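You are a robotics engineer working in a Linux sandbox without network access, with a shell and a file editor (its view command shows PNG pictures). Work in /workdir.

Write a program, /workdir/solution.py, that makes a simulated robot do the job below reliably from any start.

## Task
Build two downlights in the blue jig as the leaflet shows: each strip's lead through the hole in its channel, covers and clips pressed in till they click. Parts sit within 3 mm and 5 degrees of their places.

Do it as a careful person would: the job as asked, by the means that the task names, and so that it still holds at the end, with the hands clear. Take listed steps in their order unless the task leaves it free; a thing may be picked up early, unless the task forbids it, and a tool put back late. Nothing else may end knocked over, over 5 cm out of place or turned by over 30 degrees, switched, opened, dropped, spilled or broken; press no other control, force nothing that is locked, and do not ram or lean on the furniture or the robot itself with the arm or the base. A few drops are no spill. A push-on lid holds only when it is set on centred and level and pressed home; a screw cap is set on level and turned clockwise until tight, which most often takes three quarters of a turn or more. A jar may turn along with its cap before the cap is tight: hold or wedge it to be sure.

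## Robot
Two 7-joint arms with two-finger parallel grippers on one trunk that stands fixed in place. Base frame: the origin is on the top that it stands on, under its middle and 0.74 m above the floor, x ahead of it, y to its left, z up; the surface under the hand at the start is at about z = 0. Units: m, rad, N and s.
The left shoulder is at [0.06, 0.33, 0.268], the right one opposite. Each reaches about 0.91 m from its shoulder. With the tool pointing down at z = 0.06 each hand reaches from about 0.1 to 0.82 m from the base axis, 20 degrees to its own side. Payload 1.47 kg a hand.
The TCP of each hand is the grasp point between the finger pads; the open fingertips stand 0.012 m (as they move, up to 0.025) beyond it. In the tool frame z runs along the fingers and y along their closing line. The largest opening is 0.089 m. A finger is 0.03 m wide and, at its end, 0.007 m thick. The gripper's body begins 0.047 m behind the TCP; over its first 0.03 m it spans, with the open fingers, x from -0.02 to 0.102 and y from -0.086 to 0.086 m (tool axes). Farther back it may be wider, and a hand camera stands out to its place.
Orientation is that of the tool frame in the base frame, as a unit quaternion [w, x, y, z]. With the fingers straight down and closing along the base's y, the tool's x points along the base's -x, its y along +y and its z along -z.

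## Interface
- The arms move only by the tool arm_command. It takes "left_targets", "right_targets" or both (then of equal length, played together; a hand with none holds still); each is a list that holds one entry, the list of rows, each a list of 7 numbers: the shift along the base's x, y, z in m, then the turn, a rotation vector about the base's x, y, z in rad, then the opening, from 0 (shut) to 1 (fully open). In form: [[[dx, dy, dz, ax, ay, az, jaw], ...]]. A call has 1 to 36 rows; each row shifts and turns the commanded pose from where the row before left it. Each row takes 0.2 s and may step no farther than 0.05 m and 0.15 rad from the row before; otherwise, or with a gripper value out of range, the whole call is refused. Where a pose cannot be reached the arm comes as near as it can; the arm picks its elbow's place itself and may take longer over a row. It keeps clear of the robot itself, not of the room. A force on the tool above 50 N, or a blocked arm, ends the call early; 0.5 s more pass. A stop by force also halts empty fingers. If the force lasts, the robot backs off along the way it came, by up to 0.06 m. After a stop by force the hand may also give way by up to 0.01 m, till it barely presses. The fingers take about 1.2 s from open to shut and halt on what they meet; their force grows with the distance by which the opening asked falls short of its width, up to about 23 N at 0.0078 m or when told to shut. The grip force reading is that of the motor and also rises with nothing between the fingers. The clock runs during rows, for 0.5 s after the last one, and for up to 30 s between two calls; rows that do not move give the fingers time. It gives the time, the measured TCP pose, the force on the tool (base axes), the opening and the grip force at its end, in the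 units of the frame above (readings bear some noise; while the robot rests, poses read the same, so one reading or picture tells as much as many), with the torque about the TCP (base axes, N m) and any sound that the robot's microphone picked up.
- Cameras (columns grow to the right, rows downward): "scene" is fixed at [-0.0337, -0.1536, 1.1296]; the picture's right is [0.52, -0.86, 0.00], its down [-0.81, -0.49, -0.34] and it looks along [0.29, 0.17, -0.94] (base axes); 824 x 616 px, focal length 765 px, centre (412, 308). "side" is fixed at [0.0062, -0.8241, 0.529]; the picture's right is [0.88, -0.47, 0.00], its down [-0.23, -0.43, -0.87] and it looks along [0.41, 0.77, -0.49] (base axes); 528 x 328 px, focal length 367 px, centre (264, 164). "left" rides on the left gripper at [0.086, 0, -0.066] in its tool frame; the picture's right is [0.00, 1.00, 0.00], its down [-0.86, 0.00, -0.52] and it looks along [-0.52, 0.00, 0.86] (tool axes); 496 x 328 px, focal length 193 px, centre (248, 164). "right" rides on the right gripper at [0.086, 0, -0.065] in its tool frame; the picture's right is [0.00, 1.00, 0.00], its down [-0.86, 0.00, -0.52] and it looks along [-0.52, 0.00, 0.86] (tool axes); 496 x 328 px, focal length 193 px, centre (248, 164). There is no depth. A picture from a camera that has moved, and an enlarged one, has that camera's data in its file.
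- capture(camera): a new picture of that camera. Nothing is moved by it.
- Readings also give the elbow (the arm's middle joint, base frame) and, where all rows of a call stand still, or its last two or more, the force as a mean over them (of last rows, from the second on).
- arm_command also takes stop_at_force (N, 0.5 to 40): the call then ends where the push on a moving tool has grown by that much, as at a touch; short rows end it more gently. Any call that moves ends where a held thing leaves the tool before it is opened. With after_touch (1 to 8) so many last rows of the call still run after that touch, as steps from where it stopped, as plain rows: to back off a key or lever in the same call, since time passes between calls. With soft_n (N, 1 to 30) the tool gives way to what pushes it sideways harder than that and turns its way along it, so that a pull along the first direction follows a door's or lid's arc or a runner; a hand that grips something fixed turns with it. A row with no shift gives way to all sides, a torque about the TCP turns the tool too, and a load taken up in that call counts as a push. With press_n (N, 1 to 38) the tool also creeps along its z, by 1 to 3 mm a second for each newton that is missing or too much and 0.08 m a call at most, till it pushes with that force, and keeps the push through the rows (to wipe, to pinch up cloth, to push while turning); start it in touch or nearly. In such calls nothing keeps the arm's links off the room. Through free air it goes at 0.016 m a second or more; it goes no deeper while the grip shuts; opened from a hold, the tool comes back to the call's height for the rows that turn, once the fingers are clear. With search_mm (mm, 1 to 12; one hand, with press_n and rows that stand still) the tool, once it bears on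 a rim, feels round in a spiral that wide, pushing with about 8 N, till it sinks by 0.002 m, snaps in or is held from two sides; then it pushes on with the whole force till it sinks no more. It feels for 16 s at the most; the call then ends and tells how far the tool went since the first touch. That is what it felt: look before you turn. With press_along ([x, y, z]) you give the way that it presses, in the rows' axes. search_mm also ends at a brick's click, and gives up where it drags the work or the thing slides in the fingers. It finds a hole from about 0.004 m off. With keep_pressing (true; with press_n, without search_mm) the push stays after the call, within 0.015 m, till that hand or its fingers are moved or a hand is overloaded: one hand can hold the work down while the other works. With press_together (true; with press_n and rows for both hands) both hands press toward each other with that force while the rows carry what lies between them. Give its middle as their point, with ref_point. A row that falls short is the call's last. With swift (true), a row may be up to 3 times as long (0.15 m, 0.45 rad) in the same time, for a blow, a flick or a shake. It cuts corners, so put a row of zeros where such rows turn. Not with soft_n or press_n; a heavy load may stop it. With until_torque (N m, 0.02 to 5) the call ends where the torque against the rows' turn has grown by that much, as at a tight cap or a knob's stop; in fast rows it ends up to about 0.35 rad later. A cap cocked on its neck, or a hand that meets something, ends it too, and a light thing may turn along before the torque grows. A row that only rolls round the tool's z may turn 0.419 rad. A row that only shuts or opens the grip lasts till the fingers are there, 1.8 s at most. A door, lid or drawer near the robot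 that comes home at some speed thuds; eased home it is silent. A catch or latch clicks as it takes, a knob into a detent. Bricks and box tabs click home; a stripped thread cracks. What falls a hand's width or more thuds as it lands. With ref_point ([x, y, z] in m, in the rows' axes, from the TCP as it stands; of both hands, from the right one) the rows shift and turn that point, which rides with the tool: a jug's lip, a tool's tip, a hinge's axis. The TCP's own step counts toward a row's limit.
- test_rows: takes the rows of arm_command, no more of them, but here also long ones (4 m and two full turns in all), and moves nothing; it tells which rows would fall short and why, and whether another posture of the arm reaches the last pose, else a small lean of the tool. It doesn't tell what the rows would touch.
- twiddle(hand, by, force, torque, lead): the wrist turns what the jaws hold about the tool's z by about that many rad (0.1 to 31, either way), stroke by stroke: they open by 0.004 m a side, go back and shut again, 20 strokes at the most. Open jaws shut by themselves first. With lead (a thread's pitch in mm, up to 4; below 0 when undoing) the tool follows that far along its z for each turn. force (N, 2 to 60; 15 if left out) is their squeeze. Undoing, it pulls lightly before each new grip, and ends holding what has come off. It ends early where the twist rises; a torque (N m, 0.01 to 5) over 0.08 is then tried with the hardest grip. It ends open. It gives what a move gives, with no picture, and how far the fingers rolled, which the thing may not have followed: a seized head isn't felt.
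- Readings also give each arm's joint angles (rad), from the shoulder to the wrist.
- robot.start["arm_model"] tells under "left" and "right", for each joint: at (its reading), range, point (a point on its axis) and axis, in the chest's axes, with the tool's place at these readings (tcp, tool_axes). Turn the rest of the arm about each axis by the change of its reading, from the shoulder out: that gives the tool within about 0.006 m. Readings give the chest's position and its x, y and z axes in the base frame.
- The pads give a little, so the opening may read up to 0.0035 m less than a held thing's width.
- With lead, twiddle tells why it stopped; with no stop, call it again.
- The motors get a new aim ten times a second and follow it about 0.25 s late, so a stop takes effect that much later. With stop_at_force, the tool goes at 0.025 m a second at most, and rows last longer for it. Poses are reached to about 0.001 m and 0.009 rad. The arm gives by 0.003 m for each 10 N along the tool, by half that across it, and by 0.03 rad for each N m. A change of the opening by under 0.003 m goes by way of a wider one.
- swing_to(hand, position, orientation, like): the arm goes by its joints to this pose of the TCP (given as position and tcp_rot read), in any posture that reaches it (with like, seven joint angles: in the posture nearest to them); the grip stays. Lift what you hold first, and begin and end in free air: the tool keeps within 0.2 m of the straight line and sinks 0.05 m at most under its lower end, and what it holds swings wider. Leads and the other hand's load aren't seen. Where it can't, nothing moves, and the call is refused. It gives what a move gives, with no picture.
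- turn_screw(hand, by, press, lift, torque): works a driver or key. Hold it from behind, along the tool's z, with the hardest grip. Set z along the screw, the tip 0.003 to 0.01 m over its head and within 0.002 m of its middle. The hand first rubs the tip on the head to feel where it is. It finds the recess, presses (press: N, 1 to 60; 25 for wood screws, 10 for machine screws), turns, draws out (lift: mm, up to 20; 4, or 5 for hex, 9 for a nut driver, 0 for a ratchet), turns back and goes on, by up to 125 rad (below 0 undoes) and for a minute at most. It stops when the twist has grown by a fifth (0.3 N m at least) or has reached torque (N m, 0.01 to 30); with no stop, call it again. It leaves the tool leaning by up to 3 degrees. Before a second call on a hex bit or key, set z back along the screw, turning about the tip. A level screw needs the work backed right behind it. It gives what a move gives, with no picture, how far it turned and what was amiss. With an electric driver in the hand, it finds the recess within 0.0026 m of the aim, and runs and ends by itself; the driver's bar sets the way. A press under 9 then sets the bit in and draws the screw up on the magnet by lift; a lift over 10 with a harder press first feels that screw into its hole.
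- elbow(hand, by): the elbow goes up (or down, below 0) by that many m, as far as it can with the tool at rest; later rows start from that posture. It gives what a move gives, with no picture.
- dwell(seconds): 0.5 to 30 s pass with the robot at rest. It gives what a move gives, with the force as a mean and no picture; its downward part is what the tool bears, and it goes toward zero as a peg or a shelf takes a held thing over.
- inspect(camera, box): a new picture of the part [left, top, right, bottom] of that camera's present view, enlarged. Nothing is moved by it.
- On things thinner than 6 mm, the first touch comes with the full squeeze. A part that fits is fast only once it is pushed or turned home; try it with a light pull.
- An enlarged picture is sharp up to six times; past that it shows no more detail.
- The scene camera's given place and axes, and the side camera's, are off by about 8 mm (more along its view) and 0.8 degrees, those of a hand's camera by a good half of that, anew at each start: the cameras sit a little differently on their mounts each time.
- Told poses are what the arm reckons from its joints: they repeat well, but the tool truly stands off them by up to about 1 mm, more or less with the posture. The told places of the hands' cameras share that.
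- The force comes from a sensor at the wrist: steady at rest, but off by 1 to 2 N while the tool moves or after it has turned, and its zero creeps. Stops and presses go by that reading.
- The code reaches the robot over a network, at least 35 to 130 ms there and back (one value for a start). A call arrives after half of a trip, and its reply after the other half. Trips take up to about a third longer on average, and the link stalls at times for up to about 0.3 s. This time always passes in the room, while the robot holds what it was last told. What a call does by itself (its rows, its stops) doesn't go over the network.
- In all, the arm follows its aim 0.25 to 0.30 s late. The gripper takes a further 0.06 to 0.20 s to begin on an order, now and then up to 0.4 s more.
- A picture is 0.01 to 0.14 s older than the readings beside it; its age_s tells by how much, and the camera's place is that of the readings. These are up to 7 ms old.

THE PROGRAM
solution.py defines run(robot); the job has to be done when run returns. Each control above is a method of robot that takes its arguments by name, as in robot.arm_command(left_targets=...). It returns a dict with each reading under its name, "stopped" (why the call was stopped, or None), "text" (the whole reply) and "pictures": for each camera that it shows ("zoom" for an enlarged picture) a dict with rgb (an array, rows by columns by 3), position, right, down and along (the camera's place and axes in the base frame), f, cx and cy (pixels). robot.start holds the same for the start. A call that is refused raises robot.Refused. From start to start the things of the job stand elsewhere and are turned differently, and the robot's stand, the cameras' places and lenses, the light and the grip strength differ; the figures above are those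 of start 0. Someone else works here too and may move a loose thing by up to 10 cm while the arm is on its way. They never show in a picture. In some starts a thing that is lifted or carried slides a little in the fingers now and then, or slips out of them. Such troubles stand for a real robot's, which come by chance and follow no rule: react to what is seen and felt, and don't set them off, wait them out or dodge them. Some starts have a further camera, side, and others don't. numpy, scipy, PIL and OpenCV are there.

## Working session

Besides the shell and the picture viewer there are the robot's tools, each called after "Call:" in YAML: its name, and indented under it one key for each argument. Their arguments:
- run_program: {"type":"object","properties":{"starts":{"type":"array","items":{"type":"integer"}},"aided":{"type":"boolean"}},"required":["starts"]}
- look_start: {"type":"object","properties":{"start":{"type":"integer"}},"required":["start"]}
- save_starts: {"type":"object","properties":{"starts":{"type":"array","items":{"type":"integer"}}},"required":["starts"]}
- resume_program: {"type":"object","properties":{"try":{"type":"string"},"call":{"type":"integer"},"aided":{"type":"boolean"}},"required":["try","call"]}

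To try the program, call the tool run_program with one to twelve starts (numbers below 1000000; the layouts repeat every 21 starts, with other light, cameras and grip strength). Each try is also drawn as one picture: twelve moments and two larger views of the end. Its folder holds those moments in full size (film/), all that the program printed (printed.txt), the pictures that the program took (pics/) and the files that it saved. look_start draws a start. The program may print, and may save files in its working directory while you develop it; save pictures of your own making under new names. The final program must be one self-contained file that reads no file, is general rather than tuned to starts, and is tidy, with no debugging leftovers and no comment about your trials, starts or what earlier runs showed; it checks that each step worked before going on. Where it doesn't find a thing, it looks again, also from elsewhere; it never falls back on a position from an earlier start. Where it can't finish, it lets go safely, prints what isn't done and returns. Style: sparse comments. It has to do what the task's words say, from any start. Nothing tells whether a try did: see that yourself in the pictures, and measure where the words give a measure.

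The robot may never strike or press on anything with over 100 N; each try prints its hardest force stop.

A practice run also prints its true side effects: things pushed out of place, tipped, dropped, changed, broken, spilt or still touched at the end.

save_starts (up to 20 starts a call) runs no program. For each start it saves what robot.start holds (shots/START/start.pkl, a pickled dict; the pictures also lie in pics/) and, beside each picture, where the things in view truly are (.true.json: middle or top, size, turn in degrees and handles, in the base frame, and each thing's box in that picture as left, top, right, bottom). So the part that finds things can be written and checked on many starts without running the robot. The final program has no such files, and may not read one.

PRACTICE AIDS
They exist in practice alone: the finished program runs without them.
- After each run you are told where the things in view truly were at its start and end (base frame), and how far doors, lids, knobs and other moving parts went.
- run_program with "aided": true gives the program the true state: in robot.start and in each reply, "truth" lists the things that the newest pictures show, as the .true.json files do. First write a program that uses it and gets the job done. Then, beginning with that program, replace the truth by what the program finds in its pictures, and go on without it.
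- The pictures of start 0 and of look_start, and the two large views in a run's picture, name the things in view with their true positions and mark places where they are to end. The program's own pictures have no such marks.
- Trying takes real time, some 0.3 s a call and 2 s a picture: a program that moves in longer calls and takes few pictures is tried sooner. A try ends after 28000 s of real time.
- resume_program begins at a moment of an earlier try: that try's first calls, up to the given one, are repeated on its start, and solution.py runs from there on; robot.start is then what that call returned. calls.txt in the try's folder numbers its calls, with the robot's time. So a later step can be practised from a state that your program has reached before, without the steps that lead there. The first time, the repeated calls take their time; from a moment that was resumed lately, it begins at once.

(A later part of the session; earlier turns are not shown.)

```bash
cd /workdir && wc -l src/* dev/*.py
```

```text
   106 src/a_math.py
   322 src/b_shapes.py
   206 src/c_vision.py
   275 src/d_find.py
   186 src/e_arm.py
   160 src/f_cell.py
   246 src/g_plan.py
   224 src/h_job.py
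    46 dev/base0.py
   753 dev/collect1.py
     7 dev/ed.py
    45 dev/fake.py
     7 dev/g1.py
     3 dev/g2.py
    26 dev/g3.py
    25 dev/g4.py
    21 dev/g5.py
    15 dev/g6.py
     8 dev/g7.py
    94 dev/geo.py
    95 dev/kin0.py
    41 dev/lib.py
    20 dev/t_find.py
  2931 total
```

```bash
cd /workdir && cat src/a_math.py src/b_shapes.py
```

```text
"""Builds two twin-channel downlights in the jig: housings, strips, reflectors, covers, clips."""
import copy
import functools
import itertools
import math

import cv2
import numpy as np

cv2.setNumThreads(1)

MM = 0.001
DEG = math.pi / 180
HANDS = ("left", "right")
EX, EY, EZ = np.eye(3)


# ---------------------------------------------------------------- poses

def norm(v):
    return math.sqrt(float(np.dot(v, v)))


def unit(v):
    return np.asarray(v, float) / norm(v)


def rot(vector):
    return cv2.Rodrigues(np.asarray(vector, float))[0]


def rotvec(matrix):
    v = 0.5 * np.array([matrix[2, 1] - matrix[1, 2], matrix[0, 2] - matrix[2, 0], matrix[1, 0] - matrix[0, 1]])
    sin, cos = norm(v), (np.trace(matrix) - 1) / 2
    if sin > 1e-4:
        return v * math.atan2(sin, cos) / sin
    return v if cos > 0 else cv2.Rodrigues(np.ascontiguousarray(matrix))[0].ravel()


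def pose(position=(0, 0, 0), rotation=None):
    T = np.eye(4)
    T[:3, 3] = position
    if rotation is not None:
        T[:3, :3] = rotation
    return T


def turn(axis, angle):
    return pose(rotation=rot(axis * angle))


def aligning(a, b):
    """The least rotation that takes one direction to another."""
    axis = cross(a, b) + 1e-9
    return rot(unit(axis) * math.atan2(norm(axis), a @ b))


def flat(x, y, z, yaw):
    return pose((x, y, z), rot(EZ * yaw))


def inv(T):
    return pose(-T[:3, :3].T @ T[:3, 3], T[:3, :3].T)


def apply(T, points):
    return np.asarray(points) @ T[:3, :3].T + T[:3, 3]


def raised(T, height):
    return pose(EZ * height) @ T


def yaw_of(T):
    return math.atan2(T[1, 0], T[0, 0])


def tilt_of(T):
    return math.acos(np.clip(T[2, 2], -1, 1))


def apart(A, B):
    return norm(A[:3, 3] - B[:3, 3]), norm(rotvec(A[:3, :3] @ B[:3, :3].T))


def from_quaternion(q):
    v = np.array(q[1:], float)
    return rot(v / max(norm(v), 1e-12) * 2 * math.atan2(norm(v), q[0]))


def to_quaternion(matrix):
    v = rotvec(matrix)
    angle = max(norm(v), 1e-12)
    return [math.cos(angle / 2), *(v / angle * math.sin(angle / 2)).tolist()]


def wrap(angle):
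    return (angle + math.pi) % (2 * math.pi) - math.pi


def cross(a, b):
    return a[..., [1, 2, 0]] * b[..., [2, 0, 1]] - a[..., [2, 0, 1]] * b[..., [1, 2, 0]]


HALF_TURN = turn(EZ, math.pi)
FINGERS_DOWN = turn(EY, math.pi)


# ---------------------------------------------------------------- solids

class Boxes:
    """A set of oriented boxes."""

    def __init__(self, centre, axes, half):
        self.centre, self.axes, self.half = centre, axes, half

    @staticmethod
    def of(*spans):
        """Each span is (x0, x1, y0, y1, z0, z1) in millimetres."""
        s = np.array(spans, float).reshape(-1, 3, 2) * MM
        return Boxes(s.mean(2), np.tile(np.eye(3), (len(s), 1, 1)), np.abs(s[..., 1] - s[..., 0]) / 2)

    @staticmethod
    def join(sets):
        sets = [Boxes.of(), *sets]
        return Boxes(*(np.concatenate([getattr(s, name) for s in sets]) for name in ("centre", "axes", "half")))

    def at(self, T):
        return Boxes(apply(T, self.centre), T[:3, :3] @ self.axes, self.half)

    def grown(self, by):
        return Boxes(self.centre, self.axes, np.maximum(self.half + by, 1e-5))

    def swept(self, way):
        shifts = np.outer(np.linspace(0, 1, 2 + int(norm(way) / 0.012)), way)
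        return Boxes((shifts[:, None] + self.centre).reshape(-1, 3), np.tile(self.axes, (len(shifts), 1, 1)),
                     np.tile(self.half, (len(shifts), 1)))

    def only(self, keep):
        return Boxes(self.centre[keep], self.axes[keep], self.half[keep])

    def near(self, point, radius):
        return self.only(self.distances(np.array([point]))[:, 0] < radius)

    def before(self, eye, point, radius):
        """Those that may hide a part of a ball from the eye."""
        share = np.linspace(0, 1, 25)
        return self.only((self.distances(eye + np.outer(share, point - eye)) < radius * share + 0.01).any(1))

    def corners(self):
        signs = np.array(list(itertools.product((-1, 1), repeat=3)))
        return (self.centre[:, None] + (signs * self.half[:, None]) @ self.axes.transpose(0, 2, 1)).reshape(-1, 3)

    def reach(self):
        return (np.abs(self.axes) @ self.half[..., None])[..., 0]

    def lowest(self):
        return float((self.centre - self.reach())[:, 2].min())

    def distances(self, points):
        out = np.maximum(np.abs((points - self.centre[:, None]) @ self.axes) - self.half[:, None], 0)
        return np.sqrt((out * out).sum(2))

    def gap(self, other, enough=0.02):
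        """A lower bound of the distance between two sets; negative where they overlap."""
        offset = other.centre - self.centre[:, None]
        i, j = np.nonzero((np.abs(offset) - self.reach()[:, None] - other.reach()).max(2) < enough)
        if not len(i):
            return enough
        a, b = self.axes[i].transpose(0, 2, 1), other.axes[j].transpose(0, 2, 1)
        lines = np.concatenate([a, b, cross(a[:, :, None], b[:, None]).reshape(-1, 9, 3) + 1e-9], 1)
        lines /= np.linalg.norm(lines, axis=2, keepdims=True)
        gaps = (np.abs(lines @ offset[i, j, :, None]) - np.abs(lines @ self.axes[i]) @ self.half[i, :, None]
                - np.abs(lines @ other.axes[j]) @ other.half[j, :, None])
        return min(enough, float(gaps.max(1).min()))

    def hide(self, eye, points):
        """Which of the points are hidden from the eye."""
        origin = (eye - self.centre[:, None]) @ self.axes
        slope = 1 / ((points - eye) @ self.axes + 1e-12)
        middle, spread = -origin * slope, self.half[:, None] * np.abs(slope)
        low, high = middle - spread, middle + spread
        enter = np.maximum(np.maximum(low[..., 0], low[..., 1]), low[..., 2])
        leave = np.minimum(np.minimum(high[..., 0], high[..., 1]), high[..., 2])
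        return ((enter < leave) & (enter < 1) & (enter > 0)).any(0)


def ring(x0, x1, y0, y1, z):
    return np.array([[x0, y0, z], [x1, y0, z], [x1, y1, z], [x0, y1, z]], float)


def block(x0, x1, y0, y1, z0, z1, radius=0):
    corners = np.vstack([ring(x0, x1, y0, y1, z0), ring(x0, x1, y0, y1, z1)])
    if not radius:
        return corners
    bulge = np.array([unit(d) for d in itertools.product((0, 1), repeat=3) if any(d)]) - 1
    return (corners[:, None] + np.sign(corners - corners.mean(0))[:, None] * bulge * radius).reshape(-1, 3)


def disc(x, y, z, radius):
    return np.array([[x + radius * math.cos(a), y + radius * math.sin(a), z] for a in np.arange(12) * 30 * DEG])


BRIGHT = np.array([1, 1, 1]) / 3
YELLOW = np.array([0.5, 0.5, -1])
WARM = np.array([1, -0.35, -0.35])
RED = np.array([1, -0.7, -0.3])
GREEN = np.array([-0.6, 1, -0.2])
ANY = np.zeros(3)
SIDES = (-1, 1)


class Shape:
    """Solids for clearance; convex outlines as (corners, the colour that is stronger inside, the sides that
    they show from), of which the first few are the main ones; and the directions that are up when it rests."""

    def __init__(self, name, boxes, outlines=(), main=1, rests=(EZ,)):
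        self.name, self.boxes, self.main, self.rests = name, boxes, main, rests
        self.outlines = [(np.array(corners) * MM, colour, np.reshape(sides, (-1, 3)))
                         for corners, colour, *sides in outlines]
        self.corners = boxes.corners()
        self.radius = float(np.linalg.norm(self.corners, axis=1).max())
        self.core = boxes.grown(-0.7 * MM)


def jig_shape():
    spans, outlines = [(-84.5, 84.5, -130.5, 130.5, 0, 10)], []
    profile = ((0, 30), (7.3, 30), (7.3, 41.3), (3.5, 41.3), (0, 36.1))
    for nest, i in itertools.product((-65, 65), SIDES):
        spans.append((i * 35, i * 67, nest - 46, nest + 46, 10, 30))
        spans.append((i * 72.5, i * 81, nest * 1.81, nest * 1.94, 10, 12))
        for j in SIDES:
            spans.append((i * 60.5, i * 67.8, nest + j * 18, nest + j * 38, 30, 41.3))
            spans.append((i * 38, i * 60, nest + j * 39.5, nest + j * 46.8, 30, 41.3))
            outlines.append([(i * (60.6 + u), nest + j * y, z) for u, z in profile for y in (18.1, 37.9)])
            outlines.append([(i * x, nest + j * (39.6 + u), z) for u, z in profile for x in (38, 59.8)])
    return Shape("jig", Boxes.of(*spans), [(corners, YELLOW) for corners in outlines])


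def leaflet_shape():
    slope = turn(EY, -LEAFLET_SLOPE)
    boxes = Boxes.join([Boxes.of((0, 312, -217, 217, -12, 2)).at(slope), Boxes.of((90, 270, -217, 217, 0, 120))])
    return Shape("leaflet", boxes)


LEAFLET_SLOPE = 55 * DEG
JIG = jig_shape()
LEAFLET = leaflet_shape()
HOLDER = Shape("clip holder", Boxes.of((-23.2, 23.2, -90, 90, 0, 18)), [(block(-23.2, 23.2, -90, 90, 0, 18), RED)])
RACK = Shape(
    "rack",
    Boxes.of((-62, 62, -97, 97, 0, 8), *[(s * 43, s * 62, -97, 97, 8, 56) for s in SIDES]),
    [(block(s * 44, s * 61.3, -96.6, 96.6, 0, 55.3), -GREEN) for s in SIDES]
    + [(block(-61.3, 61.3, -96.6, 96.6, 0, 7), -GREEN)])
HOUSING = Shape(
    "housing",
    Boxes.of((-62, 62, -41, 41, 0, 24), (-61, 61, -10, 10, 24, 48),
             *[span for s in SIDES for span in (
                 (-70.5, 70.5, s * 42, s * 52, 44, 48), (s * 61, s * 70.5, -52, 52, 44, 48),
                 (-65, 65, s * 42, s * 45, 20, 44), (s * 61, s * 65, -45, 45, 20, 44),
                 (s * 76.5, s * 87.5, -10.5, 10.5, 8, 20), (s * 60, s * 77, -8, 8, 8, 12))]),
    [(ring(-70.5, 70.5, -52, 52, 48), BRIGHT, EZ)] + [(ring(-61, 61, s * 10, s * 42, 48), -BRIGHT, EZ) for s in SIDES])
STRIP = Shape(
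    "strip",
    Boxes.of((-56, 56, -7.5, 7.5, -1.6, 0), (-1.6, 1.6, -1.6, 1.6, -28, -1.6), (-3.5, 3.5, -2.5, 2.5, -39.6, -28)),
    [(block(-56, 56, -7.5, 7.5, -1.6, 0), BRIGHT, EZ + EY / 4, EZ - EY / 4),
     *[(block(-56, 56, s * 7.4, s * 7.5, -1.6, 0), BRIGHT, s * EY / 3 - EZ, s * EY) for s in SIDES],
     (block(-3.5, 3.5, -2.5, 2.5, -39.4, -28), -BRIGHT),
     (np.vstack([disc(0, 0, -26, 1.6)[::2], disc(0, 0, -3, 1.6)[::2]]), -BRIGHT),
     *[(ring(x - 2, x + 2, -2, 2, 0.6), YELLOW, EZ + EY / 4, EZ - EY / 4) for x in 18.7 * (np.arange(6) - 2.5)]],
    main=3, rests=(EZ, unit((0, 1, 0.14)), unit((0, -1, 0.14)), -EZ))
REFLECTOR = Shape(
    "reflector",
    Boxes.of((-56, 56, -8, 8, -21, -19),
             *[span for s in SIDES for span in (
                 (-60.5, 60.5, s * 13.5, s * 15.5, -12, 0), (s * 58.5, s * 60.5, -15.5, 15.5, -12, 0),
                 (-58, 58, s * 8, s * 12, -17, -12))]),
    [(ring(-60.5, 60.5, -15.5, 15.5, 0), BRIGHT, EZ), (ring(-58.5, 58.5, -13.5, 13.5, 0), -BRIGHT, EZ)])
COVER = Shape(
    "cover",
    Boxes.of((-63.5, 63.5, -18.5, 18.5, -8, 0), (-57.5, 57.5, -12.5, 12.5, -14, -8)),
    [(block(-63.5, 63.5, -18.5, 18.5, -8, 0, 2), WARM)])
CLIP = Shape(
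    "clip",
    Boxes.of((-2.5, 2.5, -10, 10, 4.5, 17.5), (-4.5, 4.5, -10, 10, -6.4, 3), (-1.2, 1.2, -5.7, 5.7, -17.4, -6.4)),
    [(block(-2.5, 2.5, -10, 10, 4.6, 17.5, 2), RED), (block(-1.2, 1.2, -5.7, 5.7, -17.3, -6.4), ANY),
     (block(-4.5, 4.5, -10, 10, -6.4, -5.3), ANY)],
    rests=(EX, -EX, EY, -EY))
PARTS = {HOUSING: 2, STRIP: 4, REFLECTOR: 4, COVER: 4, CLIP: 4}


class Thing:
    def __init__(self, shape, T):
        self.shape, self.T = shape, T

    @property
    def position(self):
        return self.T[:3, 3]

    @property
    def boxes(self):
        return self.shape.boxes.at(self.T)

    def holds(self, point, margin=0.01):
        """Whether this is a part and the point lies within its bounds, or nearly."""
        local, corners = apply(inv(self.T), point), self.shape.corners
        return self.shape in PARTS and (np.abs(local - np.clip(local, corners.min(0), corners.max(0))) < margin).all()


# ---------------------------------------------------------------- the robot's build

FULL_OPENING = 0.0889


def fingertip(opening):
    """How far the fingertips stand beyond the TCP; the fingers swing on 55 mm links."""
    return math.sqrt(0.055 ** 2 - (opening / 2 - 0.009) ** 2) - 0.0299


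@functools.lru_cache(64)
def finger_boxes(opening, inner=None):
    """The fingers; with inner, all that they sweep between the two openings."""
    y, tip = opening / 2 / MM, fingertip(opening) / MM
    y0 = y if inner is None else inner / 2 / MM
    return Boxes.of(*[span for s in SIDES for span in (
        (-16, 16, s * y0, s * (y + 6.7), tip - 42, tip), (-8.5, 8.5, s * y0, s * (y + 13.7), tip - 42, tip - 7.5))])


@functools.lru_cache(64)
def palm_boxes(opening):
    y, tip = opening / 2 / MM, fingertip(opening) / MM
    return Boxes.of(
        (-20, 20, -48, 48, -77, -47), (-38, 38, -52, 52, -150, -77),
        (72, 122, -19, 19, -112, -57), (30, 108, -10, 10, -175, -95),
        *[span for s in SIDES for span in (
            (-15, 15, s * (y + 1), s * (y + 22), tip - 54, tip - 40),
            (-15, 15, s * 10, s * max(y + 40, 55), tip - 105, tip - 52))])


def hand_boxes(opening, inner=None):
    return Boxes.join([finger_boxes(opening, inner), palm_boxes(opening)])


STAND = Boxes.join([
    Boxes.of((-48, 48, -48, 48, 0, 100), (-110, 85, -30, 30, 95, 135)),
    Boxes.of((-22, 22, -22, 22, 0, 900)).at(pose((0.005, 0, 0.13), rot(EY * -17 * DEG)))])
ARM_FOOT = Boxes.join(
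    Boxes.of((-63, 63, -26, 26, 0, 12), (-46, 46, -19, 19, 12, 150), (-58, 58, -24, 24, 150, 220)).at(turn(EZ, a * DEG))
    for a in (0, 45, 90, 135))


class Chain:
    """Kinematics of one arm."""

    def __init__(self, start, hand):
        model = start["arm_model"][hand]
        chest = pose(start["chest position"], rot(rotvec(np.array(start["chest axes"]).T)))
        self.at = np.array(model["at"])
        margin = np.array([0.15, 0.1, 0.15, 0.06, 0.15, 0.12, 0.2])
        self.low, self.high = np.array(model["range"]).T + [margin, -margin]
        self.points = apply(chest, model["point"])
        self.axes = np.array([unit(chest[:3, :3] @ a) for a in model["axis"]])
        u, _, v = np.linalg.svd(np.array(model["tool_axes"]).T)
        self.tool = chest @ pose(model["tcp"], u @ v)
        self.shoulder = self.points[0]

    def forward(self, q):
        R, t = np.eye(3), np.zeros(3)
        points, axes = np.empty((7, 3)), np.empty((7, 3))
        for i, change in enumerate(q - self.at):
            points[i], axes[i] = R @ self.points[i] + t, R @ self.axes[i]
            R = R @ rot(self.axes[i] * change)
            t = points[i] - R @ self.points[i]
        return pose(t, R) @ self.tool, points, axes

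    def solve(self, goal, q, swivel=None):
        """Joint angles for a tool pose, from q on; swivel is the wished roll of the upper arm."""
        q = np.clip(q, self.low, self.high)
        last = math.inf
        for i in range(30):
            T, points, axes = self.forward(q)
            error = np.concatenate([goal[:3, 3] - T[:3, 3], 0.3 * rotvec(goal[:3, :3] @ T[:3, :3].T)])
            pull = np.zeros(7)
            if swivel is not None and i < 5:
                pull[2] = swivel - q[2]
            elif norm(error) < 5e-4:
                return q
            elif i > 7 and norm(error) > 0.93 * last:
                break
            last = norm(error)
            J = np.vstack([cross(axes, T[:3, 3] - points).T, 0.3 * axes.T])
            for _ in range(2):
                step = pull + J.T @ np.linalg.solve(J @ J.T + 2e-4 * np.eye(6), error - J @ pull)
                stuck = ((q <= self.low) & (step < 0)) | ((q >= self.high) & (step > 0))
                if not stuck.any():
                    break
                J[:, stuck] = 0
            q = np.clip(q + step * min(1, 0.6 / (np.abs(step).max() + 1e-9)), self.low, self.high)
        return None

    def postures(self, goal):
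        """Postures that reach a tool pose, the plain elbow-up one first."""
        wrist = goal[:3, 3] - 0.247 * goal[:3, 2] - self.shoulder
        if norm(wrist) > 0.715:
            return
        bearing = math.atan2(wrist[1], wrist[0]) * self.axes[0, 2]
        for swivel, roll in ((0, 0), (0, 1.3), (0, -1.3), (0.7, 0), (-0.7, 0), (1.4, 0), (-1.4, 0), (0, 2.7), (0, -2.7)):
            q = np.array([bearing - swivel, -0.3, swivel, 2.3, roll, 1.1 if abs(roll) < 2 else -0.9, 0])
            T, _, axes = self.forward(q)
            M = T[:3, :3].T @ goal[:3, :3]
            q[6] = math.atan2(M[1, 0] - M[0, 1], M[0, 0] + M[1, 1]) * (axes[6] @ T[:3, 2])
            q = self.solve(goal, q, swivel)
            if q is not None and q[3] > 0.65:
                yield q

    def body(self, q):
        """The tool's pose, and spheres (centres, radii) round the links from the shoulder out."""
        T, p, a = self.forward(q)
        upper, fore = p[2] - p[1], a[4] * np.sign(a[4] @ (p[3] - p[4]))
        shoulder, elbow, wrist = a[[1, 3, 5]] * [[1], [-1], [-1]] * self.axes[0, 2]
        spheres = [(p[1], 0.064), (p[1] + 0.09 * shoulder, 0.064), (p[1] + 0.09 * shoulder + 0.3 * upper, 0.058),
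                   (p[1] + 0.5 * upper + 0.03 * shoulder, 0.064), (p[1] + 0.75 * upper, 0.056),
                   (p[3], 0.058), (p[3] + 0.08 * elbow, 0.058), (p[4] + 0.29 * fore + 0.07 * elbow, 0.058),
                   (p[4] + 0.25 * fore + 0.01 * elbow, 0.056), (p[4] + 0.17 * fore, 0.052),
                   (p[4] + 0.11 * fore + 0.04 * wrist, 0.046), (p[4] + 0.05 * fore + 0.06 * wrist, 0.038),
                   (p[4] + 0.04 * wrist, 0.046), (p[4] - 0.005 * wrist, 0.05)]
        spheres += [(T[:3, 3] - back * T[:3, 2], 0.046) for back in (0.26, 0.215, 0.17)]
        return T, np.array([s[0] for s in spheres]), np.array([s[1] for s in spheres])
```

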